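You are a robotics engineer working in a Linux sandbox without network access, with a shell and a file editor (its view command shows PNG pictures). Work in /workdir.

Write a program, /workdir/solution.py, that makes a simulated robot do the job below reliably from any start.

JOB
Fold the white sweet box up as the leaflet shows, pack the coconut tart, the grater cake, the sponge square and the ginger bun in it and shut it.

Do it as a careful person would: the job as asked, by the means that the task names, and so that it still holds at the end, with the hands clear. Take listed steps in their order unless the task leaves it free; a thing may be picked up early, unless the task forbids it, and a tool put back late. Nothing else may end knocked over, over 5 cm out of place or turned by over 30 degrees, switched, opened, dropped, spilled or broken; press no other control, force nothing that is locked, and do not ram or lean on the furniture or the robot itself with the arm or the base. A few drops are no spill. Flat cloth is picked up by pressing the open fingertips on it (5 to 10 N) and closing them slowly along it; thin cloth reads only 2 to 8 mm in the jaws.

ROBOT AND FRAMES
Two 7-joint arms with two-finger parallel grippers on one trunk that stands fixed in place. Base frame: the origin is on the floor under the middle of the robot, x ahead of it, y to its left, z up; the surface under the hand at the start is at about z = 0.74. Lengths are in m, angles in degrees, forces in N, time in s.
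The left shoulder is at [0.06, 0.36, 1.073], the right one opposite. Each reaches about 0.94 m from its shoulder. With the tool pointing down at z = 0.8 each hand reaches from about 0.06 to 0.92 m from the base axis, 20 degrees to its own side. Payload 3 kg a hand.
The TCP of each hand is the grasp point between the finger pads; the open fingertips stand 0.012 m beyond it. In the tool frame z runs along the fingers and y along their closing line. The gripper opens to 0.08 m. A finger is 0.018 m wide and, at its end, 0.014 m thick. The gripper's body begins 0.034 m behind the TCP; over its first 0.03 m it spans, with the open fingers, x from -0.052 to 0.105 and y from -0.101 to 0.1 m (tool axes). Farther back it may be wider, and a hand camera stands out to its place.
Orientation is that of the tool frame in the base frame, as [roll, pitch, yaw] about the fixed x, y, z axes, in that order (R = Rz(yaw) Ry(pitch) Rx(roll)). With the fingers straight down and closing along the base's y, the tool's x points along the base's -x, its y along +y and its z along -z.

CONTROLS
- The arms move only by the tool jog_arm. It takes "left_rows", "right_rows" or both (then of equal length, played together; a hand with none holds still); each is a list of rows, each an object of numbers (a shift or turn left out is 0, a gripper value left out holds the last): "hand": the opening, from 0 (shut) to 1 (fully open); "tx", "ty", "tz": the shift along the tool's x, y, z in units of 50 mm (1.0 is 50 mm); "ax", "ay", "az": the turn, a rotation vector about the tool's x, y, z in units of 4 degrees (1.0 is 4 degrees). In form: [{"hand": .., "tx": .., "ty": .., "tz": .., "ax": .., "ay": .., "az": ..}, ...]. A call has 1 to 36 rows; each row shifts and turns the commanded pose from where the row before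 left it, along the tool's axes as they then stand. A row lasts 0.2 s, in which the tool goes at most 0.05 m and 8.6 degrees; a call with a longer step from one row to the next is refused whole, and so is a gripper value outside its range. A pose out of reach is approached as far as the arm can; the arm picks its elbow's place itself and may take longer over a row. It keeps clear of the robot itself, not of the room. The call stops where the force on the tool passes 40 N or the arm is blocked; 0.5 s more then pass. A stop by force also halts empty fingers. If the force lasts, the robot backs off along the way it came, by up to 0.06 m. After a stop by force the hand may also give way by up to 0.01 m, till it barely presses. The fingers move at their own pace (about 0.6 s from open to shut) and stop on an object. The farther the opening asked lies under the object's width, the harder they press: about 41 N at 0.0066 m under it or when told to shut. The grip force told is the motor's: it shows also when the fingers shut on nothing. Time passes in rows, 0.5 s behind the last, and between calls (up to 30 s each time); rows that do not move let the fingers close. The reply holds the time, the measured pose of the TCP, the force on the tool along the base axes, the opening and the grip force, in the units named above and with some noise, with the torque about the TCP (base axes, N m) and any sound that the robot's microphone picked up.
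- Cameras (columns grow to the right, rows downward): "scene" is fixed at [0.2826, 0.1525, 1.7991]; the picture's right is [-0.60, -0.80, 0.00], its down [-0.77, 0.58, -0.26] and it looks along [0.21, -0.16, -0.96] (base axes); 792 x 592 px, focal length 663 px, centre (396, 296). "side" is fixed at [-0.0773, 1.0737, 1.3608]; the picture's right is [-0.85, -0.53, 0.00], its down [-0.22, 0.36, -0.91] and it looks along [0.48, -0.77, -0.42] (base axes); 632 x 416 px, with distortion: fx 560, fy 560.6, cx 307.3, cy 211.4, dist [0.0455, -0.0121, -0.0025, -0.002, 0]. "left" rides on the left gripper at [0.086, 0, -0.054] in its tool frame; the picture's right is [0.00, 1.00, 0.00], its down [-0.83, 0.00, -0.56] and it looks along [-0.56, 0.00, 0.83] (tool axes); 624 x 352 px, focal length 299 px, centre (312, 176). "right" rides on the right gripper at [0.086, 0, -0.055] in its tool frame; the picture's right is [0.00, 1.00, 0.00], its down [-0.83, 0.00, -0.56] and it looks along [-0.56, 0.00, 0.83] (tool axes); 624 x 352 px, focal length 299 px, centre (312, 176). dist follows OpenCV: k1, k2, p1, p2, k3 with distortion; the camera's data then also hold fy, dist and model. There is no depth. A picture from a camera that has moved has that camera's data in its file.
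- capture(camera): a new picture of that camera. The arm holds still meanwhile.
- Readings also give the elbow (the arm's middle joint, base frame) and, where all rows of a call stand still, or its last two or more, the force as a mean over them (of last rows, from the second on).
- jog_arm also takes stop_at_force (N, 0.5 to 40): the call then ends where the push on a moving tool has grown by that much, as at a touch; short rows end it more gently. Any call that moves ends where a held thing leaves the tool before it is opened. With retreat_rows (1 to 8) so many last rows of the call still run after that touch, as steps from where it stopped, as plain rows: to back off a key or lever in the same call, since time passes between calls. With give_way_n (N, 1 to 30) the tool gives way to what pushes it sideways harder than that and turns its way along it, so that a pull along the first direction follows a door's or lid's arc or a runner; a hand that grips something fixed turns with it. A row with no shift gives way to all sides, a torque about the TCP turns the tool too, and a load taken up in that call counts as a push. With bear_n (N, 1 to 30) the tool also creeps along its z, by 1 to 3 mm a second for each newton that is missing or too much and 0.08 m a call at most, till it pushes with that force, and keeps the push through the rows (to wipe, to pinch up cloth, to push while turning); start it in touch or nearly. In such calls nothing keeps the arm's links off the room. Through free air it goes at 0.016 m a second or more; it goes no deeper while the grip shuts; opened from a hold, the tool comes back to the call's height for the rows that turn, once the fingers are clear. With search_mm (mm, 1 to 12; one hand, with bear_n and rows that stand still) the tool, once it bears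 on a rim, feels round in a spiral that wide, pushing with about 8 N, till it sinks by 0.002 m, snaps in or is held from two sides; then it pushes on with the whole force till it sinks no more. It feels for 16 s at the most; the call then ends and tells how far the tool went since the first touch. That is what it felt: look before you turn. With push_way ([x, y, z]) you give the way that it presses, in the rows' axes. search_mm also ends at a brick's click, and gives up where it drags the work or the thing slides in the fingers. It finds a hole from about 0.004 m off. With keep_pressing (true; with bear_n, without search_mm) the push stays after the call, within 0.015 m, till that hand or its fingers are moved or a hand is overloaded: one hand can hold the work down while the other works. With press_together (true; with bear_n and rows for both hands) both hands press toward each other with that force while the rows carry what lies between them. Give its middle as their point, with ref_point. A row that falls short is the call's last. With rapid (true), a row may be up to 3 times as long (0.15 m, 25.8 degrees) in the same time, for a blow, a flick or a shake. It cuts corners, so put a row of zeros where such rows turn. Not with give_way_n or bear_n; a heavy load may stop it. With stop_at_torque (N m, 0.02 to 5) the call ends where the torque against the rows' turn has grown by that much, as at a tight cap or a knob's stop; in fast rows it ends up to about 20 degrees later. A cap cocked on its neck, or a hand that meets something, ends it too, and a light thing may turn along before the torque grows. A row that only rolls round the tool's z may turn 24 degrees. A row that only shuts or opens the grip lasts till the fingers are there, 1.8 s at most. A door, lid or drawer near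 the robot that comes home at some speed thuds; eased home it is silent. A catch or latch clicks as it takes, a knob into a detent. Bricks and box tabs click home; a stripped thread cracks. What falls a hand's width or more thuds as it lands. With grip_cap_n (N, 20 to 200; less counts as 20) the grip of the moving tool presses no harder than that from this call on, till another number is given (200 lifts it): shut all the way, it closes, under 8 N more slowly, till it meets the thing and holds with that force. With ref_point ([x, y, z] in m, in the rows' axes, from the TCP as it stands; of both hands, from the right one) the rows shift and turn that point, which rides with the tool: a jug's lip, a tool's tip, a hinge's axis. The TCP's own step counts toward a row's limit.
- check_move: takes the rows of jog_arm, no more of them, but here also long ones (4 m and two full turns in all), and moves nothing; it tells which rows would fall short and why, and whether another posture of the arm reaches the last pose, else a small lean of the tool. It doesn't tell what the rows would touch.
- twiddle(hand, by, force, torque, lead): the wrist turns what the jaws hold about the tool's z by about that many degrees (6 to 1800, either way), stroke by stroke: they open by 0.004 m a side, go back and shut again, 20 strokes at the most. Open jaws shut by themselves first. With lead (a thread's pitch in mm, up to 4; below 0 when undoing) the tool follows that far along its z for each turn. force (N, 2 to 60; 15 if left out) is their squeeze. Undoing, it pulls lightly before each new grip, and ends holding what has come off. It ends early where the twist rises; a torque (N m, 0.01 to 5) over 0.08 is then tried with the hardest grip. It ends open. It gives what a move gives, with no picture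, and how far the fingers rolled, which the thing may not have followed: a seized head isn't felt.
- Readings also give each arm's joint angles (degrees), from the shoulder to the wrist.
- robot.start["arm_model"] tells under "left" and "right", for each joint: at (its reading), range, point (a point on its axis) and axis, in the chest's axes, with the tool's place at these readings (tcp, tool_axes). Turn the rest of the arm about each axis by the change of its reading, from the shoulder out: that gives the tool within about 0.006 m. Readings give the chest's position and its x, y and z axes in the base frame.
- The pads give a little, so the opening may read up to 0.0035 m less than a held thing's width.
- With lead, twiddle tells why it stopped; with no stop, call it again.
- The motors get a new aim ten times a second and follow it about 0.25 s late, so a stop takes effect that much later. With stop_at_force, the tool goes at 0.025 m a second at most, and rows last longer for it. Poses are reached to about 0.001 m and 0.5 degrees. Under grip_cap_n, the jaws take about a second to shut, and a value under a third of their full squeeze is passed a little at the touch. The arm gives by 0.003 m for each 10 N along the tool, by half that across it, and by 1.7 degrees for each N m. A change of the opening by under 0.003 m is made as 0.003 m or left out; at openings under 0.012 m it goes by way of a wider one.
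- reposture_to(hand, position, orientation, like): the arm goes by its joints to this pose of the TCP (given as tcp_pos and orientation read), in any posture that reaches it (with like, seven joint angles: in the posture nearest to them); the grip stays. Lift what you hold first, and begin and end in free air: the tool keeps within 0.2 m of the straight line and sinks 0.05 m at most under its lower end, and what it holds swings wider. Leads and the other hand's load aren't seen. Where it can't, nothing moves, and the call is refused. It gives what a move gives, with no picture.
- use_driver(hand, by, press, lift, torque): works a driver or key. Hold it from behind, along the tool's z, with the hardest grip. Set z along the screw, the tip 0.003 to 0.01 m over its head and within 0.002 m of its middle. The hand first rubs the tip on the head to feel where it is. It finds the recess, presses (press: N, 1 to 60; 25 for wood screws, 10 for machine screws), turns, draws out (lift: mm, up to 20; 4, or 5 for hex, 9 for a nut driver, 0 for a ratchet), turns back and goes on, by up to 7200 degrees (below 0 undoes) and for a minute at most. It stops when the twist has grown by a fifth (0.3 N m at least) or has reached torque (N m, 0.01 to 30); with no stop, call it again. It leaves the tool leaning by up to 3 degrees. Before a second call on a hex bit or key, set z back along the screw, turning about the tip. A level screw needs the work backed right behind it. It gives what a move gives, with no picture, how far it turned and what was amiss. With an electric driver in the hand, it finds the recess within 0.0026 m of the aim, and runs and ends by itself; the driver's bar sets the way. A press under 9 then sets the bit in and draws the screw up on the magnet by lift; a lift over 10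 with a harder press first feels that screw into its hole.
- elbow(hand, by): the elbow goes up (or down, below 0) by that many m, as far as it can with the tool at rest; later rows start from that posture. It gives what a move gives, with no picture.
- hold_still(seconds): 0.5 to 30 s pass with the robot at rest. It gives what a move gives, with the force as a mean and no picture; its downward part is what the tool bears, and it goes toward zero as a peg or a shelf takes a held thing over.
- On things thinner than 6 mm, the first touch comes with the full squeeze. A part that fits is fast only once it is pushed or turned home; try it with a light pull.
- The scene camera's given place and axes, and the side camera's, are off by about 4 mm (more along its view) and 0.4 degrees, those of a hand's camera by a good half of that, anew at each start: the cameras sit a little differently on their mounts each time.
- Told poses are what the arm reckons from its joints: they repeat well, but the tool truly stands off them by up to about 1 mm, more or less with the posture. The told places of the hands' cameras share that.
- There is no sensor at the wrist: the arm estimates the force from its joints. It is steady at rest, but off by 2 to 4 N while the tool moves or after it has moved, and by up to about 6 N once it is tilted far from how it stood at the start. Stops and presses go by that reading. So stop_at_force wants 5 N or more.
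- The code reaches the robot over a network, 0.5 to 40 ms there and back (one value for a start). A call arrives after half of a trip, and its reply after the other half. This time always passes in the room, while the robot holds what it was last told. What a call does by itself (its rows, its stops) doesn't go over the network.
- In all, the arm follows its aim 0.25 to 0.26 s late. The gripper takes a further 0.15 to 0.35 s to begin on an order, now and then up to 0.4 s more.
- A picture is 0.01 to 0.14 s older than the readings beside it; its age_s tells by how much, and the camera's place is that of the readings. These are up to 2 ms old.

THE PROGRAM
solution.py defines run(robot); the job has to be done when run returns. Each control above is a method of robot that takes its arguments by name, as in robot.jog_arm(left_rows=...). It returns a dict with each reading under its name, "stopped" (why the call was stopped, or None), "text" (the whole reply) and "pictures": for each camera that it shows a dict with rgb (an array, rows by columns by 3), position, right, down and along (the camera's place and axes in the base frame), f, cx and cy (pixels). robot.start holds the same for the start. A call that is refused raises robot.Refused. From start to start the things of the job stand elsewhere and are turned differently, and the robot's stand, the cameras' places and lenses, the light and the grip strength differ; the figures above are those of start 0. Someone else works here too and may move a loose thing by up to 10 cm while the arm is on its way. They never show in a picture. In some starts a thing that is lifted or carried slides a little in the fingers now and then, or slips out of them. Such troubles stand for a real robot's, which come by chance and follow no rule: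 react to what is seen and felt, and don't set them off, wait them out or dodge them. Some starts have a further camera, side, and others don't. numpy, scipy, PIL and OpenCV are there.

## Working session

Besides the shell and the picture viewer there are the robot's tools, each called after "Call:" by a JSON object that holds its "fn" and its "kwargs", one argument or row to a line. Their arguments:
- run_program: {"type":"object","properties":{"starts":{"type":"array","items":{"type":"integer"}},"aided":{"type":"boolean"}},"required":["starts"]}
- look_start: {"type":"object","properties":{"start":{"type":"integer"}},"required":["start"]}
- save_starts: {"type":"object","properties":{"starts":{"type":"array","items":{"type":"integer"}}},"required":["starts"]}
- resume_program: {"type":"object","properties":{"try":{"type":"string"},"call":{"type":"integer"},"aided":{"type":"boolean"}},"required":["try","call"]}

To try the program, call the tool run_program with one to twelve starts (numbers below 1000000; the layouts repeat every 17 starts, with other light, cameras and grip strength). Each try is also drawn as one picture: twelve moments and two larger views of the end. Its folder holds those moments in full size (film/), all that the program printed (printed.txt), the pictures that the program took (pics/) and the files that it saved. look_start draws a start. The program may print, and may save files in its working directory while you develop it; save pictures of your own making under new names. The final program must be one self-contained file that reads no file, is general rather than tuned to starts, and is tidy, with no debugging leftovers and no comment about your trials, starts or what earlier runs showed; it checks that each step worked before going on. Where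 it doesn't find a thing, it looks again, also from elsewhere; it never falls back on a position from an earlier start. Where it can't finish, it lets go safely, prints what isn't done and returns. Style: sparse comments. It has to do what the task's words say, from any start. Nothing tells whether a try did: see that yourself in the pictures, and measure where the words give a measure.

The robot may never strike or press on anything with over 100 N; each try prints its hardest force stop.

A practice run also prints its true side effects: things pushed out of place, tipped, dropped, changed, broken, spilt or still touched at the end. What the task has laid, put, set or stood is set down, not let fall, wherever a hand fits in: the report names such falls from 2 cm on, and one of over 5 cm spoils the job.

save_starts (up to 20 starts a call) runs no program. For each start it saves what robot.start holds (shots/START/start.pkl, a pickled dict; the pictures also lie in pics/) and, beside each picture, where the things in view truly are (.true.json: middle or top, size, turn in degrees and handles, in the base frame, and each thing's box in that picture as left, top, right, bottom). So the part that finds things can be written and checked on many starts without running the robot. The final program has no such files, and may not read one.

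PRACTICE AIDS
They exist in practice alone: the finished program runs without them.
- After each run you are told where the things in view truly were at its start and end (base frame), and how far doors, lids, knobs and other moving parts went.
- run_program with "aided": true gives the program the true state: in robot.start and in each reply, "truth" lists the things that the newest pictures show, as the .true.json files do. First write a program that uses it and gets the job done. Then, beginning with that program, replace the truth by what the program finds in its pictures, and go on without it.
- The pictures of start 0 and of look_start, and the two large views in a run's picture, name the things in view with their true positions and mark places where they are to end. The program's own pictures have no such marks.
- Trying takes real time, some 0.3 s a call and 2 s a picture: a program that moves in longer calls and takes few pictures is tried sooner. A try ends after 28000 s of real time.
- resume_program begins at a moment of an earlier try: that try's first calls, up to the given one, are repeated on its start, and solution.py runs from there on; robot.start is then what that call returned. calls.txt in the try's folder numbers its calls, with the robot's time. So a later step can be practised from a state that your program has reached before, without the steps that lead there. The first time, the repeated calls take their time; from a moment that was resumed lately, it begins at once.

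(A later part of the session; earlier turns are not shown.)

```bash
cd /workdir; cat src/a_core.py
```

```text
"""Fold the sweet box, pack the four sweets and shut it.

Lengths are in mm, angles in degrees. Poses are (point, axes) pairs in the work frame: its origin is
on the table under the middle of the box's base, u runs across the blank, v toward the lid.
"""
from contextlib import suppress

import cv2
import numpy as np
from scipy.linalg import block_diag, cholesky
from scipy.spatial.transform import Rotation

HANDS = ('left', 'right')
CAMERAS = ('scene', *HANDS)
OTHER = {'left': 'right', 'right': 'left'}


class Trouble(Exception):
    """A step did not go as planned."""


def V(*a):
    return np.array(a, float)


def sind(a):
    return np.sin(np.radians(a))


def cosd(a):
    return np.cos(np.radians(a))


def spin(axis, a):
    """The turn about a unit axis, by one angle or by each of many."""
    K, a = np.cross(np.eye(3), axis), np.asarray(a, float)[..., None, None]
    return np.eye(3) + sind(a) * K + (1 - cosd(a)) * (K @ K)


def Rx(a):
    return spin((1, 0, 0), a)


def Ry(a):
    return spin((0, 1, 0), a)


def Rz(a):
    return spin((0, 0, 1), a)


def span(a, b, step):
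    """Even steps from a to b, without a."""
    return np.linspace(a, b, int(np.ceil(abs(b - a) / step)) + 1)[1:]


def tool(yaw, lean=0.0, roll=0.0):
    """Fingers down, closing along yaw + 90; the hand leans toward yaw, then rolls about the fingers."""
    return Rz(yaw) @ Ry(lean) @ np.diag([-1.0, 1.0, -1.0]) @ Rz(roll)


def at(point, offset, R):
    """The pose that puts the tool's point `offset` on `point`."""
    return V(*point) - R @ V(*offset), R


def moved(pose, du=0.0, dv=0.0, dz=0.0):
    return pose[0] + V(du, dv, dz), pose[1]


def about(pose, point, R):
    return V(*point) + R @ (pose[0] - V(*point)), R @ pose[1]


def between(a, b, n):
    turn = Rotation.from_matrix(a[1].T @ b[1]).as_rotvec()
    return [(a[0] + (b[0] - a[0]) * t, a[1] @ Rotation.from_rotvec(turn * t).as_matrix())
            for t in np.arange(1, n + 1) / n]


def pieces(a, b, step, turn):
    angle = np.degrees(Rotation.from_matrix(a[1].T @ b[1]).magnitude())
    return max(1, int(np.ceil(max(np.linalg.norm(b[0] - a[0]) / step, angle / turn) - 1e-6)))


# ---------------------------------------------------------------- arm model (the left arm mirrors the right)

LINKS = [(0, 0, 0), (0, 0, -90), (0, 316, 90), (82.5, 0, 90), (-82.5, 384, -90), (0, 0, 90), (88, 0, 90)]
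SIGN = V(1, 1, 1, -1, 1, -1, 1)
ZERO = V(0, 0, 0, 0, 0, 180, 45)
LOW = V(-164, -99, -164, 6, -164, -33, -209)
HIGH = V(164, 99, 164, 174, 164, 179, 119)
SHOULDER = V(60, -360, 1073)
MIRROR = {'left': V(1, -1, 1), 'right': V(1, 1, 1)}
FLANGE = np.block([[Rz(135), V(0, 0, 207)[:, None]], [V(0, 0, 0, 1)]])
PARK = V(-35, -5, 0, 125, 0, 55, -35)
CAPSULES = [(1, (0, 0, -70), (0, 0, 70), 62), (1, (0, 0, 0), (0, -190, 0), 60), (2, (0, 0, -120), (0, 0, -70), 58),
            (2, (0, 0, -70), (82, 55, 0), 56), (3, (0, 0, -58), (0, 0, 58), 56), (3, (0, 0, 55), (-82, 75, 0), 56),
            (4, (0, 0, -300), (0, 0, -220), 57), (4, (0, 15, -215), (0, 55, -150), 50),
            (4, (0, 70, -150), (0, 90, -20), 34), (4, (0, 45, 0), (0, 82, 0), 50), (5, (0, 0, -10), (0, 0, 15), 50),
            (5, (20, 0, 10), (88, 0, 5), 48), (5, (88, -25, 0), (88, 45, 0), 47), (6, (0, 0, 50), (0, 0, 75), 46),
            (6, (30, 30, 82), (58, 58, 82), 27), (7, (0, -75, -95), (0, 75, -95), 32),
            (7, (0, -78, -58), (0, 78, -58), 26), (7, (88, 0, -55), (30, 0, -88), 20),
            (7, (-38, 0, -58), (-38, 0, -75), 22), (7, (0, -40, -3), (0, 40, -3), 15)]
BALLS = np.array([(link, *(V(*a) + (V(*b) - a) * t), 1, r) for link, a, b, r in CAPSULES
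                  for t in np.linspace(0, 1, int(np.linalg.norm(V(*b) - a) / (0.8 * r)) + 2)])
BALL_LINK, BALL_R = BALLS[:, 0].astype(int), BALLS[:, 5]


def frames(q):
    t = np.radians(q * SIGN + ZERO)
    T = np.eye(4)
    T[:3, 3] = SHOULDER
    out = []
    for i, (a, d, twist) in enumerate(LINKS):
        c, s, ca, sa = np.cos(t[..., i]), np.sin(t[..., i]), cosd(twist), sind(twist)
        o = 0 * c
        A = np.stack([c, -s, o, o + a, s * ca, c * ca, o - sa, o - d * sa,
                      s * sa, c * sa, o + ca, o + d * ca, o, o, o, o + 1], -1)
        T = T @ A.reshape(*c.shape, 4, 4)
        out.append(T)
    return np.stack(out + [T @ FLANGE], -3)


def mirrored(hand, pose):
    m = MIRROR[hand]
    return pose[0] * m, pose[1] * np.outer(m, m)


def tool_pose(hand, q):
    T = frames(q)[7]
    return mirrored(hand, (T[:3, 3], T[:3, :3]))


def screws(hand, q):
    """For each joint, the turn w and shift v for one degree: a point p of the hand goes by w x p + v."""
    F, m = frames(q)[:7], MIRROR[hand]
    w = np.radians(F[:, :3, 2] * SIGN[:, None] * m * m.prod())
    return np.hstack([w, np.cross(F[:, :3, 3] * m, w)])


def follow(hand, q, pose, rounds):
    """Least joint change from each posture in q to the pose, and how far each ends from it."""
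    p, R = mirrored(hand, pose)
    for _ in range(rounds):
        F = frames(q)
        axes, tcp = F[:, :7, :3, 2] * SIGN[:, None], F[:, 7:, :3, 3]
        miss = np.hstack([(p - tcp[:, 0]) / 200,
                          Rotation.from_matrix(R @ F[:, 7, :3, :3].transpose(0, 2, 1)).as_rotvec()])
        J = np.concatenate([np.cross(axes, tcp - F[:, :7, :3, 3]) / 200, axes], 2)
        dq = (J @ np.linalg.solve(J.transpose(0, 2, 1) @ J + 1e-4 * np.eye(6), miss[..., None]))[..., 0]
        dq *= np.minimum(1, 0.4 / (np.abs(dq).max(1, keepdims=True) + 1e-9))
        q = np.clip(q + np.degrees(dq), LOW, HIGH)
    return q, 200 * np.linalg.norm(miss, axis=1)


def balls(hand, q):
    F = frames(np.asarray(q, float))[..., BALL_LINK, :3, :]
    return np.einsum('...ij,...j->...i', F, BALLS[:, 1:5]) * MIRROR[hand]


def arm_gap(A, B):
    """Least distance between two arms, each given by its balls."""
    d = (A * A).sum(-1)[..., :, None] + (B * B).sum(-1)[..., None, :] - 2 * A @ np.swapaxes(B, -1, -2)
    return (np.sqrt(np.maximum(d, 0)) - BALL_R[:, None] - BALL_R).min((-1, -2))


def block_gap(P, blocks):
    """Distance from each point to the nearest of some blocks (centre, axes, half sizes)."""
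    gap = np.full(P.shape[:-1], 1e3)
    for centre, axes, half in blocks:
        d = np.abs((P - centre) @ axes) - half
        gap = np.minimum(gap, np.linalg.norm(np.maximum(d, 0), axis=-1) + np.minimum(d.max(-1), 0))
    return gap


def solid_gap(P, blocks):
    """Least distance from an arm to some blocks and to the robot's columns."""
    foot = np.stack([P[..., 0] - SHOULDER[0], np.abs(P[..., 1]) + SHOULDER[1],
                     np.maximum(P[..., 2] - SHOULDER[2], 0)], -1)
    column = np.where(BALL_LINK >= 4, np.linalg.norm(foot, axis=-1) - 145, 1e3)
    return (np.minimum(column, block_gap(P, blocks)) - BALL_R).min(-1)


class Plan:
    """One way for a hand to go through a list of poses; room is the least margin on the way."""

    def __init__(self, hand, key, poses, path, body, room, cost):
        self.hand, self.key, self.poses, self.path, self.body = hand, key, poses, path, body
        self.room, self.cost = room, cost


class Arms:
    """Moves the two arms in the work frame."""

    def __init__(self, robot):
        self.robot, self.last = robot, robot.start
        self.table, self.spot = 740.0, V(0, 0, 0)
        self.things, self.clicks = {}, 0
        self.barred = {h: [] for h in HANDS}
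        self.fix = {camera: np.zeros(13) for camera in CAMERAS}
        self.aim = {h: self.measured(h) for h in HANDS}

    @property
    def origin(self):
        return V(*self.spot[:2], self.table)

    @property
    def axes(self):
        return Rz(self.spot[2])

    def blocks(self, but=()):
        """What stands on the table."""
        return [block for name, block in self.things.items() if name not in but]

    def measured(self, hand):
        axes = Rotation.from_euler('xyz', self.last[hand + '_orientation'], degrees=True).as_matrix()
        return 1000 * V(*self.last[hand + '_tcp_pos']), axes

    def joints(self, hand):
        return V(*self.last[hand + '_joint angles'])

    def width(self, hand):
        return 1000 * self.last[hand + '_width']

    def force(self, hand):
        return self.axes.T @ V(*self.last[hand + '_ft_force'])

    def world(self, pose):
        return self.origin + self.axes @ pose[0], self.axes @ pose[1]

    def local(self, pose):
        return self.axes.T @ (pose[0] - self.origin), self.axes.T @ pose[1]

    def true(self, hand, pose, sign=1, q=None):
        """Where the tool truly is at a pose that the arm tells; with sign -1, the other way round."""
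        w, v = np.split(sign * self.fix[hand][6:] @ screws(hand, self.joints(hand) if q is None else q), 2)
        return pose[0] + np.cross(w, pose[0]) + v, Rotation.from_rotvec(w).as_matrix() @ pose[1]

    def pose(self, hand):
        return self.local(self.true(hand, self.aim[hand]))

    def lag(self, hand):
        """How far the tool is pushed off its aim."""
        return self.axes.T @ (self.measured(hand)[0] - self.aim[hand][0])

    def call(self, name, **arguments):
        try:
            reply = getattr(self.robot, name)(**arguments)
        except self.robot.Refused as refusal:
            raise Trouble(f'{name} was refused: {refusal}') from None
        self.last = {**self.last, **reply}
        self.clicks += sum(line.count('click') for line in reply['text'].splitlines() if line.startswith('heard'))
        return reply

    def wait(self, seconds):
        self.call('hold_still', seconds=seconds)

    def move(self, ways, step=40, turn=7, widths=None, **options):
        """Take each hand through its list of poses, in straight pieces."""
        ways = {h: [self.aim[h]] + [self.true(h, self.world(p), -1) for p in way] for h, way in ways.items()}
        path = []
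        for i in range(1, max(map(len, ways.values()))):
            legs = [(way[min(i - 1, len(way) - 1)], way[min(i, len(way) - 1)]) for way in ways.values()]
            n = max(pieces(*leg, step, turn) for leg in legs)
            path += [dict(zip(ways, poses)) for poses in zip(*[between(*leg, n) for leg in legs])]
        for _ in range(3):
            fault = None
            while path and not fault:
                fault = self.jog(path[:36], widths or {}, options)
                path = path if fault else path[36:]
            if not fault or 'left the tool' not in fault:
                break
            path = self.remainder(path)
        if fault and 'stop_at_force' not in options:
            raise Trouble(fault)
        return fault

    def remainder(self, path):
        """What is left of a path from where the hands have stopped."""
        left = [sum(pieces(self.aim[h], pose, 0.1, 0.1) for h, pose in poses.items()) for poses in path[:36]]
        return path[min(int(np.argmin(left)) + 1, len(path) - 1):]

    def jog(self, path, widths, options):
        rows = {h + '_rows': [] for h in path[0]}
        for poses in path:
            for h, (p, R) in poses.items():
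                p0, R0 = self.aim[h]
                row = np.r_[R0.T @ (p - p0) / 50, Rotation.from_matrix(R0.T @ R).as_rotvec(degrees=True) / 4]
                row = dict(zip(('tx', 'ty', 'tz', 'ax', 'ay', 'az'), map(float, row)))
                rows[h + '_rows'].append({**row, 'hand': float(widths[h]) / 80} if h in widths else row)
                self.aim[h] = p, R
        try:
            reply = self.call('jog_arm', **rows, **options)
            fault = reply['stopped'] or ('out of reach' in reply['text'] and 'a pose was out of reach')
        except Trouble as trouble:
            fault = str(trouble)
        if fault:
            self.aim.update({h: self.measured(h) for h in path[0]})
        return fault

    def go(self, hand, *poses, width=None, **options):
        return self.move({hand: poses}, widths=None if width is None else {hand: width}, **options)

    def shift(self, hand, du=0.0, dv=0.0, dz=0.0, **options):
        return self.go(hand, moved(self.pose(hand), du, dv, dz), **options)

    def grip(self, hand, width, **options):
        return self.go(hand, self.pose(hand), width=width, **options)

    def plans(self, hand, variants, near=()):
        """All workable postures for each variant, a list of poses under some key; earlier ones are preferred."""
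        found, blocks = [], self.blocks(but=('tray', 'lid', *near))
        for rank, (key, poses) in enumerate(variants.items()):
            way = [self.world(p) for p in poses]
            x, y, _ = way[0][0] * MIRROR[hand] - SHOULDER
            seeds = [(np.degrees(np.arctan2(y, x)) - 0.7 * swivel, 35, swivel, 100, 0, 50, roll)
                     for swivel in (-75, -50, -25, 0, 25, 50, 75) for roll in (-160, -45, 70)]
            q, miss = follow(hand, np.vstack([seeds, self.joints(hand)]), way[0], 22)
            q = q[miss < 1]
            for posture in self.barred[hand]:
                q = q[np.abs(q - posture).max(1) > 15]
            q = q[np.unique(np.round(q / 8), axis=0, return_index=True)[1]]
            if not len(q):
                continue
            path, worst = [q], np.zeros(len(q))
            for a, b in zip(way, way[1:]):
                for pose in between(a, b, pieces(a, b, 70, 20)):
                    q, miss = follow(hand, q, pose, 4)
                    path.append(q)
                    worst = np.maximum(worst, miss)
            path = np.stack(path, 1)
            body = balls(hand, path)
            slack = np.minimum(np.minimum(path - LOW, HIGH - path).min(-1), path[..., 3] - 28)
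            low = (body[..., 2] - BALL_R)[..., BALL_LINK < 7].min(-1) - self.table - 50
            room = np.minimum.reduce([4 * (slack - 2), low, 2 * solid_gap(body, blocks)]).min(1)
            change = np.abs(path[:, 0] - self.joints(hand)) @ V(1, 1, 1, 1, 1, 1, 0.4)
            cost = min(2, 12 / len(variants)) * rank + 0.03 * change + 0.04 * np.abs(path[:, 0, [2, 4]]).sum(1)
            found += [Plan(hand, key, poses, *f) for f, w in zip(zip(path, body, room, cost), worst) if w < 1]
        return sorted((p for p in found if p.room > 0), key=lambda p: -self.merit(p.room, p.cost))

    @staticmethod
    def merit(room, cost):
        return min(room, 40) - cost

    def choose(self, variants, hands=HANDS, busy=False, near=()):
        """The best plan for a job of one hand; with busy, the other hand has to stay where it is."""
        found = []
        for hand in hands:
            there = balls(OTHER[hand], self.joints(OTHER[hand]) if busy else PARK)
            for plan in self.plans(hand, variants, near):
                plan.room = min(plan.room, arm_gap(plan.body, there).min() - 10)
                found += [plan] * int(plan.room > 0)
        if not found:
            raise Trouble('no posture reaches the work')
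        return max(found, key=lambda p: self.merit(p.room, p.cost))

    def choose_pair(self, hand, own, *others, together=False):
        """The best plans for one hand that holds the work and for each job of the other hand meanwhile."""
        holds = self.plans(hand, own)
        jobs = [self.plans(OTHER[hand], variants) for variants in others if holds]
        best, top = None, -np.inf
        for hold in holds:
            if self.merit(hold.room, hold.cost) <= top:
                break
            works = [self.partner(hold, plans, together) for plans in jobs]
            room = min([hold.room] + [room for room, _ in works])
            merit = self.merit(room, hold.cost + np.mean([work.cost for _, work in works])) if room > 0 else -np.inf
            if merit > top:
                best, top = (room, [hold] + [work for _, work in works]), merit
        if best is None:
            raise Trouble('no two postures reach the work together')
        for plan in best[1]:
            plan.room = best[0]
        return best[1]

    def partner(self, hold, plans, together):
        """Which of the plans goes best with the other hand's, and the room that they leave."""
        def moments(plan):
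            return plan.body[np.linspace(0, len(plan.body) - 1, 5).round().astype(int)]

        best, top = (0, None), -np.inf
        for plan in plans:
            if self.merit(plan.room, plan.cost) <= top:
                break
            gap = arm_gap(moments(plan), moments(hold)) if together else arm_gap(plan.body, hold.body[-1])
            room = min(plan.room, gap.min() - 10)
            if room > 0 and self.merit(room, plan.cost) > top:
                best, top = (room, plan), self.merit(room, plan.cost)
        return best

    def route(self, hand, goal):
        """Postures to pass on the way to goal, and the least clearance."""
        start, other = self.joints(hand), balls(OTHER[hand], self.joints(OTHER[hand]))
        t = np.linspace(0, 1, 13)[:, None]

        def offset(q, dy, dz):
            p, R = tool_pose(hand, q)
            return follow(hand, q[None], (p + V(0, -dy, dz) * MIRROR[hand], R), 8)[0][0]

        def clearance(way):
            P = balls(hand, np.vstack([a + (b - a) * t for a, b in zip(way, way[1:])]))
            gaps = arm_gap(P, other) - 10, solid_gap(P, self.blocks())
            return min(g.min() + max(0, 25 - min(g[0], g[-1])) for g in gaps)

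        ways = [[], [offset((start + goal) / 2, 0, 100)], [offset(start, 0, 120), offset(goal, 0, 120)],
                [offset(start, 150, 30), offset(goal, 150, 30)], [PARK],
                [offset(start, 0, 150), PARK, offset(goal, 0, 150)], [offset(start, 150, 80), PARK, offset(goal, 150, 80)]]
        rated = [(way + [goal], clearance([start] + way + [goal])) for way in ways]
        return max(rated, key=lambda r: min(r[1], 20) - len(r[0]))

    def travel(self, hand, goal, pose=None):
        """Go through free air to a posture, and to the pose that goes with it."""
        way, clearance = self.route(hand, goal)
        if clearance < 0:
            raise Trouble('no clear way for the arm')
        for q in way:
            start = self.joints(hand)
            n = int(np.abs((q - start) * V(1, 1, 1, 1, 1, 1, 0.3)).max() // 70) + 1
            for k in range(1, n + 1):
                like = start + (q - start) * k / n
                last = pose and q is goal and k == n
                p, R = self.true(hand, self.world(pose), -1, like) if last else tool_pose(hand, like)
                try:
                    reply = self.call('reposture_to', hand=hand, position=(p / 1000).tolist(), like=like.tolist(),
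                                      orientation=Rotation.from_matrix(R).as_euler('xyz', degrees=True).tolist())
                finally:
                    self.aim[hand] = self.measured(hand)
                if reply['stopped']:
                    raise Trouble(reply['stopped'])
                self.aim[hand] = p, R

    def park(self, hand):
        if np.abs(self.joints(hand) - PARK).max() > 5:
            self.travel(hand, PARK)

    def park_both(self):
        for hand in sorted(HANDS, key=lambda hand: -self.route(hand, PARK)[1]):
            self.park(hand)

    def start(self, plan, busy=False):
        """Bring the hand to the plan's first pose, with the other hand out of its way unless that is busy."""
        other = OTHER[plan.hand]
        if not busy and (arm_gap(plan.body, balls(other, self.joints(other))).min() < 60
                         or self.route(plan.hand, plan.path[0])[1] < 20):
            self.park(other)
        try:
            self.travel(plan.hand, plan.path[0], plan.poses[0])
        except Trouble:
            self.barred[plan.hand].append(plan.path[0])
            raise
        return plan.hand
```

```bash
cd /workdir; cat src/b_box.py; cat src/c_sight.py
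```

```text
# ---------------------------------------------------------------- the blank

def both(half):
    """An outline that is the same on either side of the v axis."""
    return half + [(-u, v) for u, v in half[::-1]]


WING = [(77, 142), (85, 144.5), (92, 149.5), (100, 157.5), (110, 172.5), (117.3, 187.5), (117.3, 276), (77, 291.5)]
TAB = [(28, -188), (29, -190.7), (59, -190.7), (60, -188)]
# name: (parent, a point of its crease, the way it runs from there, outline on the flat blank)
PANELS = {'base': (None, None, None, both([(81.5, -86.5), (81.5, 86.5)])),
          'front': ('base', (0, -86.5), -90, both([(82, -135.5), (82, -86.5)])),
          'top': ('front', (0, -135.5), -90, both([(78, -141.5), (78, -135.5)])),
          'inner': ('top', (0, -141.5), -90, both(TAB + [(75, -188), (78, -141.5)])),
          'back': ('base', (0, 86.5), 90, both([(81, 86.5), (81, 135.5)])),
          'lid': ('back', (0, 135.5), 90, both([(77, 135.5), (77, 298)])),
          'flap': ('lid', (0, 298), 90, both([(72, 298), (60, 338)]))}
SIDES = {1: 'far', -1: 'near'}
ENDS = {1: 'back', -1: 'front'}
PANELS.update({
    f'{side} {part}': (parent, (s * point[0], point[1]), way, [(s * u, v) for u, v in outline])
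    for s, side in SIDES.items() for part, parent, point, way, outline in (
        ('side', 'base', (81.5, 0), 90 - 90 * s, [(81.5, -83), (130, -83), (130, 84), (81.5, 84)]),
        ('back ear', side + ' side', (0, 84), 90, [(84, 84), (128, 84), (128, 120), (118, 140), (84, 140)]),
        ('front ear', side + ' side', (0, -83), -90, [(84, -142), (118, -142), (128, -122), (128, -83), (84, -83)]),
        ('wing', 'lid', (77, 0), 90 - 90 * s, WING))})
CREASES = list(PANELS)[1:]
LEAST = V(*[-25 if 'ear' in name.split() else 0 for name in CREASES])
LID = ('back', 'lid', 'flap', 'far wing', 'near wing')
SLABS = {name: np.array([(u, v, z) for z in (0, 3) for u, v in panel[3]], float) for name, panel in PANELS.items()}


def folded(name, angles):
    """The transform that takes a panel from its place on the flat blank to its place at these crease angles."""
    parent, point, way, _ = PANELS[name]
    if parent is None:
        return np.eye(4)
    return folded(parent, angles) @ hinge(V(*point, 1.5), spin((sind(way), -cosd(way), 0), angles.get(name, 0)))


def hinge(point, R):
    T = np.zeros(R.shape[:-2] + (4, 4))
    T[..., :3, :3], T[..., :3, 3], T[..., 3, 3] = R, point - R @ point, 1
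    return T


def riding(name, angles, pose):
    """Where a pose that is given on the flat blank ends up when it rides on a panel."""
    T = folded(name, angles)
    return T[:3, 3] + T[:3, :3] @ pose[0], T[:3, :3] @ pose[1]


def spot_on(name, angles, u, v, z):
    return riding(name, angles, (V(u, v, z), np.eye(3)))[0]


def corners(angles):
    """The corners of each panel in the work frame."""
    return {name: SLABS[name] @ T[:3, :3].T + T[:3, 3] for name in PANELS for T in [folded(name, angles)]}


def rim_points():
    """Points along the edges of both faces of each panel, with what tells the edge's outward side."""
    rows = []
    for k, (name, panel) in enumerate(PANELS.items()):
        outline = np.array(panel[3], float)
        for a, b in zip(outline, np.roll(outline, -1, 0)):
            n = int(np.linalg.norm(b - a) / 7)
            for t in (np.arange(n) + 0.5) / max(n, 1):
                p = a + (b - a) * t
                rows += [(k, [(*p, z, 1), (*(p + (b - a) / n / 4), z, 1), (*p, 3 - z, 1), (*outline.mean(0), 1.5, 1)])
                         for z in (0, 3)]
    return np.array([k for k, _ in rows]), np.array([points for _, points in rows])


RIM_PANEL, RIM = rim_points()


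def astride(u, v, way, roll):
    """On the flat blank: the jaws on the card's faces with their tips at (u, v), reaching in from `way`."""
    return at((u, v, 1.5), (0, 0, 12), tool(way, 90, roll))


# ---------------------------------------------------------------- seeing

# log(red / green) and log(green / blue), less those of the table in the same picture
HUES = {'table': (0, 0), 'card': (-0.59, -0.08), 'wood': (-0.36, 0.24), 'coconut tart': (-0.16, 0.33),
        'grater cake': (0.11, -0.37), 'sponge square': (-0.34, 0.73), 'ginger bun': (-0.21, 0.17)}
LENS = V(86, 0, -54)
SLOPE = 26.8
HALO = 0.95


def grid(*axes):
    return np.stack(np.meshgrid(*axes, indexing='ij'), -1).reshape(-1, len(axes)).astype(float)


def prism(outline, low, high):
    return np.array([(*p, z) for p in outline for z in (low, high)], float)


def disc(r):
    return [(r * cosd(a), r * sind(a)) for a in range(0, 360, 15)]


def oblong(a, b):
    return grid((-a / 2, a / 2), (-b / 2, b / 2))


# name: (the part of it that has its colour, openings to try on it, its place in the box)
SWEETS = {'coconut tart': (prism(disc(20.5), 19, 19), (54, 45.5, 42), (34, 36)),
          'grater cake': (prism(oblong(43, 43), 17, 20), (50, 44.2, 40.7), (-34, 36)),
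          'sponge square': (prism(oblong(45.5, 45.5), 0, 19), (51, 45.4, 42), (34, -32)),
          'ginger bun': (np.vstack([prism(disc(25.5), 0, 12), prism(disc(21), 20, 20)]), (54, 46.5, 43), (-34, -32))}


class View:
    """A picture whose pixels are sorted by hue; fix holds the camera's shift and turn, and its arm's joint offsets."""

    def __init__(self, camera, picture, fix, screws):
        self.camera, self.fix, self.screws = camera, fix, screws
        self.eye = 1000 * V(*picture['position'])
        self.axes = np.array([picture[k] for k in ('right', 'down', 'along')], float).T
        self.f, self.centre = picture['f'], V(picture['cx'], picture['cy']) - 0.5
        rgb = cv2.GaussianBlur(np.float32(picture['rgb']), (0, 0), 0.8) + 3
        hue = np.log(rgb[..., :2] / rgb[..., 1:])
        red = (hue[..., 0] > 0.48) & (np.abs(hue[..., 1] - 0.12) < 0.15)
        cast = np.median(hue[red], 0) if red.mean() > 0.02 else V(0.63, 0.12)
        self.kind = np.argmin([((hue - np.float32(cast + h)) ** 2).sum(-1) for h in HUES.values()], 0)
        self.tint = np.float32(rgb[..., 0] - rgb[..., 1] * np.exp(cast[0] + HUES['card'][0]))
        self.clear, self.over = rgb[..., 0] > 30, None

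    def project(self, P, fix=None):
        """Pixels and depths of points."""
        fix = self.fix if fix is None else fix
        twist = fix[..., 6:] @ self.screws
        d = (P - np.cross(twist[..., :3], P) - twist[..., 3:] - self.eye) @ self.axes - fix[..., :3]
        d = d - np.cross(np.radians(fix[..., 3:6]), d)
        depth = np.maximum(d[..., 2], 10)
        return np.clip(self.centre + self.f * d[..., :2] / depth[..., None], -9e3, 9e3), depth

    def cover(self, solids):
        """The pixels that some convex solids cover."""
        mask = np.zeros(self.kind.shape, np.uint8)
        for P in solids:
            pixels, depth = self.project(P)
            if depth.min() <= 10:
                pixels, depth = self.project((P + (P[:, None] - P) * np.linspace(0, 1, 12)[:, None, None, None]).reshape(-1, 3))
            if depth.max() > 10:
                cv2.fillConvexPoly(mask, cv2.convexHull(np.int32(16 * pixels[depth > 10])), 1, shift=4)
        return mask > 0

    def hide(self, centres, radii):
        """Blank out what some balls cover."""
        rows, columns = self.kind.shape
        pixels = grid(np.arange(1.5, rows, 4), np.arange(1.5, columns, 4))[:, ::-1]
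        rays = np.c_[pixels - self.centre, np.full(len(pixels), self.f)] @ self.axes.T
        rays /= np.linalg.norm(rays, axis=1, keepdims=True)
        d = centres - self.eye
        hit = (rays @ d.T > np.sqrt(np.maximum((d * d).sum(1) - radii ** 2, 0))).any(1)
        self.clear &= cv2.resize(np.uint8(hit).reshape(len(np.arange(1.5, rows, 4)), -1), (columns, rows)) == 0

    def votes(self, *kinds):
        """1 where one of these kinds shows, -1 where another does, 0 where nothing can be seen."""
        return np.float32(np.where(np.isin(self.kind, [list(HUES).index(k) for k in kinds]), 1, -1) * self.clear)

    def areas(self, scale):
        """Each pixel's area: above 0 for card over the table, below 0 for bare table away from the card's cut edges."""
        card, table = self.votes('card') > 0, cv2.erode(np.uint8(self.votes('table') > 0), np.ones((5, 5)))
        bare = table * (cv2.distanceTransform(np.uint8(~card), cv2.DIST_L2, 3) > 3 * scale)
        return (np.float32(self.over & card) - bare) / scale ** 2

    @staticmethod
    def read(image, pixels, smooth=False):
        flat = np.float32(pixels).reshape(-1, pixels.shape[-2], 2)
        values = cv2.remap(np.float32(image), flat, None, cv2.INTER_LINEAR if smooth else cv2.INTER_NEAREST)
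        return values.reshape(pixels.shape[:-1])

    def outline(self, points, solids):
        """The rim points on the silhouette: their pixels, outward normals, pixels to the mm and noise in mm.

        Where the card's brown cut face shows, the edge is seen in the middle of that."""
        pixels, depth = self.project(points)
        p, ahead, mate, middle = pixels.transpose(1, 0, 2)
        scale = self.f / depth[:, 0]
        run = np.linalg.norm(ahead - p, axis=1)
        normal = (ahead - p)[:, ::-1] * (1, -1) / (run[:, None] + 1e-9)
        normal *= np.sign(((p - middle) * normal).sum(1))[:, None]
        probe = p[:, None] + normal[:, None] * V(-3, 2, 3.5, 5)[:, None]
        thick = ((p - mate) * normal).sum(1)
        keep = ((thick >= 0) & (run > 0.5 * scale) & (depth[:, 0] > 40)
                & self.read(self.clear, probe).all(1) & ~self.read(self.cover(solids), probe[:, 1:]).any(1))
        out = np.cross(points[:, 1] - points[:, 0], points[:, 2] - points[:, 0])
        cut = thick * (((points[:, 0] - points[:, 3]) * out).sum(1) * ((self.eye - points[:, 0]) * out).sum(1) > 0)
        p = p - normal * np.minimum(cut / 2, 1.6)[:, None]
        noise = np.hypot(0.7, np.maximum(0.5, 0.35 * cut) / scale)
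        return np.flatnonzero(keep), p[keep], normal[keep], scale[keep], noise[keep]

    def belied(self, p, normal, scale):
        """Where the table shows inside a supposed edge, or card on the table outside it."""
        probe = p[:, None] + normal[:, None] * (np.outer(scale, (-4, 3)) + (-1, 2))[..., None]
        return ((self.read(self.kind, probe) == [list(HUES).index(k) for k in ('table', 'card')])
                * self.read(self.over, probe)).any(1)

    def edges(self, p, normal, reach):
        """How far along each normal the card gives way to a coloured ground; nan where it doesn't."""
        steps = np.arange(-26, 26.1, 0.5)
        line = p[:, None] + normal[:, None] * steps[:, None]
        tint = self.read(self.tint, line, True)
        rise, inner, at_ = tint[:, 6:] - tint[:, :-6], tint[:, :-6], steps[3:-3]
        clear = self.read(self.clear, line)
        good = (np.abs(at_) <= reach[:, None] + 1) & (inner < rise) & (clear[:, 6:] * clear[:, :-6] > 0)
        k = np.argmax(rise * good * (1 - 0.3 * np.abs(at_) / reach[:, None]), 1).clip(4, len(at_) - 5)
        near = k[:, None] + np.arange(-4, 5)
        top = np.take_along_axis(rise, near, 1)
        weight = np.maximum(top - 0.7 * top.max(1, keepdims=True), 0) + 1e-9
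        found = (top[:, 4] > 12) & good[np.arange(len(k)), k]
        return np.where(found, (at_[near] * weight).sum(1) / weight.sum(1) - HALO, np.nan)


class Eyes(Arms):
    """Keeps track of the box, of its crease angles and of what stands round it."""

    def __init__(self, robot):
        super().__init__(robot)
        self.angles = dict.fromkeys(CREASES, 0.0)
        self.doubt = dict.fromkeys(CREASES, 0.3)
        self.top, self.sweets, self.laden, self.holder = None, {}, None, None
        self.trust = block_diag(*map(self.first_trust, CAMERAS))

    def first_trust(self, camera):
        """The inverse covariance of a camera's fix: an arm's joints may be off, but its tool is not, much."""
        mount = (4 if camera == 'scene' else 2.5) * V(1, 1, 1.5, 0.1, 0.1, 0.1)
        trust = np.diag(np.r_[mount, np.full(7, 0.25)] ** -2)
        if camera in HANDS:
            w, v = np.split(screws(camera, self.joints(camera)), 2, 1)
            shift = (np.cross(w, self.aim[camera][0]) + v) / 0.8
            trust[6:, 6:] += shift @ shift.T
        return trust

    def view(self, camera):
        view = View(camera, self.call('capture', camera=camera)['pictures'][camera], self.fix[camera],
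                    screws(camera, self.joints(camera)) if camera in HANDS else np.zeros((7, 6)))
        for hand in HANDS:
            if hand != camera:
                view.hide(balls(hand, self.joints(hand))[:-8], BALL_R[:-8] + 8)
            p, R = self.true(hand, self.measured(hand))
            finger = np.vstack([grid((-11, 11), (-2, 16), [14]), grid((-15, 15), (-2, 32), [-30])])
            parts = [(finger + (0, self.width(hand) / 2, 0)) * (1, s, 1) for s in (1, -1)]
            parts += [prism(disc(34), -2, 24)] * (hand == self.laden)
            view.clear &= ~view.cover([p + P @ R.T for P in parts])
        return view

    def views(self, *cameras):
        return self.blind([self.view(camera) for camera in cameras])

    def blind(self, views):
        """Mark the table in the pictures and blank out the leaflet: it and the floor look like the card."""
        x, low, high = self.top
        for view in views:
            view.over = view.cover([grid((x + 8, 1100), (low + 10, high - 10), [self.table])])
            if 'leaflet' in self.things:
                centre, axes, half = self.things['leaflet']
                view.clear &= ~view.cover([centre + (grid(*[(-1, 1)] * 3) * (half + (0, 12, 6))) @ axes.T])
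        return views

    def solids(self, angles):
        return [self.origin + P @ self.axes.T for P in corners(angles).values()]

    def search(self, views, kinds, inside, outside, *ranges):
        """Where, within ranges of x, y and yaw, a pattern of points fits the pictures best, and how well."""
        points = np.vstack([inside, outside])
        weight = np.r_[np.full(len(inside), 0.5 / len(inside)), np.full(len(outside), -0.5 / len(outside))]
        votes = [view.votes(*kinds) for view in views]
        axes = [np.arange(low, high + 1, step) for (low, high), step in zip(ranges, (15, 15, 7))]
        for steps in ((4, 4, 2), (1, 1, 0.5), None):
            places = grid(axes[0], axes[1], [self.table])[:, None]
            scores = np.array([sum(view.read(vote, view.project(places + points @ Rz(yaw).T)[0]) @ weight
                                   for view, vote in zip(views, votes)) for yaw in axes[2]])
            i, j = np.unravel_index(np.argmax(scores), scores.shape)
            best = V(*places[j, 0, :2], axes[2][i])
            axes = steps and [b + step * np.arange(-3, 4) for b, step in zip(best, steps)]
        return best, scores[i, j]

    def search_box(self, views, *ranges):
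        parts = corners(self.angles).values()
        inside = np.vstack([P.mean(0) + (P[:len(P) // 2] - P.mean(0)) * k for P in parts for k in (0.35, 0.75)])
        plan = np.zeros((400, 400), np.uint8)
        for P in parts:
            cv2.fillConvexPoly(plan, cv2.convexHull(np.int32(P[:, :2] / 2 + 200)), 1)
        ring = cv2.findContours(cv2.dilate(plan, np.ones((13, 13))), cv2.RETR_EXTERNAL, cv2.CHAIN_APPROX_NONE)[0][0]
        ring = 2.0 * (ring[::10, 0] - 200)
        self.spot = self.search(views, ['card'], inside, np.c_[ring, np.zeros(len(ring))], *ranges)[0]

    def scan(self, views, name):
        """Set a crease to the angle at which the box covers most card and least table."""
        middle = self.origin + self.axes @ corners(self.angles)[name].mean(0)
        votes = [view.areas(view.f / np.linalg.norm(middle - view.eye)) for view in views]
        usual = self.angles[name]
        self.angles[name] = max([usual, *range(0, 113, 7)], key=lambda a: -8 * abs(a - usual) + sum(
            vote[view.cover(solids)].sum() for solids in [self.solids({**self.angles, name: a})]
            for view, vote in zip(views, votes)))

    def rim(self, states):
        """The rim points in the base frame for each row of x, y, yaw and crease angles."""
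        angles = dict(zip(CREASES, states[:, 3:].T))
        T = hinge(np.zeros(3), Rz(states[:, 2]))
        T[:, :2, 3], T[:, 2, 3] = states[:, :2], self.table
        return np.stack([T @ folded(name, angles) for name in PANELS], 1)[..., :3, :]

    def fit(self, views, loose=(), slack=20.0):
        """Fit the box's silhouette to the edges in the pictures; gives the share of it that was found."""
        n = 3 + len(CREASES)
        state = prior = np.r_[self.spot, list(self.angles.values()), np.ravel(list(self.fix.values()))]
        sigma = np.r_[slack, slack, 0.4 * slack, [15 if c in loose else self.doubt[c] for c in CREASES]]
        root = block_diag(np.diag(1 / sigma), cholesky(self.trust))
        for reach in (10, 7, 5, 3, 2, 2):
            states = state + np.vstack([0 * state, 0.01 * np.eye(len(state))])
            self.adjust(state[n:])
            T = self.rim(states[:, :n])
            points = np.einsum('nij,nkj->nki', T[0, RIM_PANEL], RIM)
            solids = [P @ M[:, :3].T + M[:, 3] for P, M in zip(SLABS.values(), T[0])]
            A, b, hits, faults = [root], [root @ (prior - state)], 0, 0
            for view in views:
                index, p, normal, scale, noise = view.outline(points, solids)
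                if not len(index):
                    continue
                miss = view.edges(p, normal, np.clip(reach * scale, 2, 22)) / scale
                hit = np.abs(miss) < 2.5 * noise
                hits, faults = hits + hit.sum(), faults + (view.belied(p, normal, scale) & ~hit).sum()
                k = n + 13 * CAMERAS.index(view.camera)
                moves = view.project(np.einsum('snij,nj->sni', T[:, RIM_PANEL[index]], RIM[index, 0]),
                                     states[:, None, k:k + 13])[0]
                J = ((moves[1:] - moves[0]) * normal).sum(-1).T / 0.01 / scale[:, None]
                weight = np.nan_to_num(1 / (2 * noise) / np.hypot(1, miss / np.maximum(0.4 * reach, noise)))
                A.append(J * weight[:, None])
                b.append(np.nan_to_num(miss) * weight)
            A = np.vstack(A)
            spread = np.linalg.inv(A.T @ A)
            state = state + spread @ A.T @ np.concatenate(b)
        self.spot, self.angles = state[:3], dict(zip(CREASES, np.maximum(state[3:n], LEAST)))
        self.spread = dict(zip(('x', 'y', 'yaw', *CREASES), np.sqrt(np.diag(spread))))
        self.lesson = state[n:], np.linalg.inv(spread[n:, n:])
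        self.adjust(prior[n:])
        return hits / (hits + faults + 5)

    def adjust(self, fixes):
        for camera, fix in zip(CAMERAS, fixes.reshape(3, -1)):
            self.fix[camera][:] = fix

    def learn(self, weight):
        """Take over, with some weight, what the last fit tells of the cameras and the arms."""
        (fixes, trust), old = self.lesson, np.ravel(list(self.fix.values()))
        self.trust += weight * (trust - self.trust)
        self.adjust(old + np.linalg.solve(self.trust, weight * trust @ (fixes - old)))

    def look(self, *cameras, loose=(), views=None):
        """Measure the box, and anew the loose creases; gives how far it is from where it was thought to be."""
        views = views or self.views(*cameras)
        spot, angles = self.spot.copy(), dict(self.angles)
        for attempt in range(3):
            slack = 1.2 if self.holder and not attempt else 20
            if attempt:
                self.spot, self.angles = spot.copy(), dict(angles)
            if attempt == 2:
                self.search_box(views, *[(x - d, x + d) for x, d in zip(spot, (135, 135, 49))])
            for name in loose if attempt else ():
                self.scan(views, name)
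            share = self.fit(views, loose, slack)
            if not attempt and share > 0.7 and loose:
                for name in loose:
                    self.scan(views, name)
                share = self.fit(views, loose, slack)
            if share > 0.7:
                self.doubt = {c: min(8 if c in loose else d, 1 + self.spread[c]) for c, d in self.doubt.items()}
                self.learn(0.3 * (share > 0.85))
                self.note_box()
                return np.linalg.norm((self.spot - spot) * (1, 1, 2))
        self.spot, self.angles = spot, angles
        raise Trouble('the box does not look as it should')

    def expect(self, name, angle, doubt=3.0):
        self.angles[name], self.doubt[name] = angle, doubt
        self.note_box()

    def note_box(self):
        parts = corners(self.angles)
        for name, names in (('lid', LID), ('tray', set(PANELS) - set(LID))):
            P = np.vstack([parts[k] for k in names])
            low, high = P.min(0), P.max(0) + (0, 0, 15)
            self.things[name] = self.origin + self.axes @ (low + high) / 2, self.axes, (high - low) / 2

    def find_leaflet(self, views):
        up = V(sind(SLOPE), 0, cosd(SLOPE))
        inside = grid([0], np.linspace(-195, 195, 14), [0])[:, None] + np.outer((12, 35, 90, 150), up)
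        ends = grid([0], (-226, 226), [0])[:, None] + np.outer(np.linspace(0, 150, 10), up)
        outside = np.vstack([grid([-12], np.linspace(-200, 200, 30), [0]), ends.reshape(-1, 3)])
        (x, y, yaw), score = self.search(views, ['card'], inside.reshape(-1, 3), outside,
                                         (self.top[0] + 250, 1050), (-250, 600), (-35, 35))
        if score > 0.4:
            axes = Rz(yaw) @ Ry(SLOPE)
            self.things['leaflet'] = V(x, y, self.table) + axes @ (20, 0, 150), axes, V(20, 210, 150)
        return score > 0.4

    def find_board(self, views):
        inside = np.vstack([grid((-38, 38), np.linspace(-150, 150, 14), [12]), grid((-20, 0, 20), (-154, 154), [12])])
        outside = np.vstack([grid((-60, 60), np.linspace(-150, 150, 14), [3]), grid((-30, 0, 30), (-175, 175), [3])])
        (x, y, yaw), score = self.search(views, ['wood'], inside, outside, (self.top[0] + 40, 900), (-500, 250), (0, 180))
        if score > 0.4:
            self.things['board'] = V(x, y, self.table + 6), Rz(yaw), V(47.5, 162.5, 6)
        return score > 0.4

    def find_top(self, views):
        """Note the table's near edge and its two ends."""
        def floor(P):
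            return np.any([view.read(view.votes('wood'), view.project(P)[0]) > 0 for view in views], 0)

        def votes(x, y):
            P = grid(x, y, [self.table]).reshape(len(x), len(y), 3)
            seen = np.any([view.read(view.votes('table'), view.project(P)[0]) > 0 for view in views], 0)
            return np.where(floor(P), -1, seen)

        x, y = np.arange(150, 650, 4), np.arange(0, 1100, 10)
        edge = x[np.argmin(np.cumsum(votes(x, y[:50] - 100).sum(1)))] + 2.0
        ends = [s * y[np.argmax(np.cumsum(votes(edge + np.arange(30, 300, 15), s * y).sum(0)))] for s in (-1, 1)]
        self.top = edge, *ends

    def in_box(self, point):
        u, v, _ = np.abs(self.axes.T @ (V(*point[:2], self.table) - self.origin))
        return u < 66 and v < 66

    def ground(self, x, y):
        """The height of what a sweet stands on there."""
        on_board = 'board' in self.things and block_gap(V(x, y, self.table + 6), [self.things['board']]) < 0
        return self.table + (3 if self.in_box((x, y)) else 12 if on_board else 0)

    def find_sweet(self, views, name, around=None):
        """Look for a sweet all over the table, or round a point; notes where it stands and how it is turned."""
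        ranges = [(c - 30, c + 30) for c in around[:2]] if around is not None else [(self.top[0], 950), (-600, 600)]
        inside = prism(disc(13)[::3] + disc(6)[::6], 26, 26)[::2]
        spot, score = self.search(views, [name], inside, prism(disc(40)[::2], 26, 26)[::2], *ranges, (0, 0))
        votes = [view.votes(name) for view in views]

        def covered(spot):
            solid = V(*spot[:2], self.ground(*spot[:2])) + SWEETS[name][0] @ Rz(spot[2]).T
            return sum(vote[view.cover([solid])].sum() for view, vote in zip(views, votes))

        if score < 0.55:
            return False
        for step in (4, 2, 1, 0.5):
            spot = max((V(*spot[:2], spot[2] + a) for a in np.arange(-4, 5) * 2.5 * step), key=covered)
            for _ in range(4):
                spot = max((spot + step * V(*d, 0) for d in ((0, 0), (1, 0), (-1, 0), (0, 1), (0, -1))), key=covered)
        self.sweets[name] = V(*spot[:2], self.ground(*spot[:2])), spot[2]
        self.things[name] = self.sweets[name][0] + (0, 0, 10), np.eye(3), V(24, 24, 10)
        return True
```

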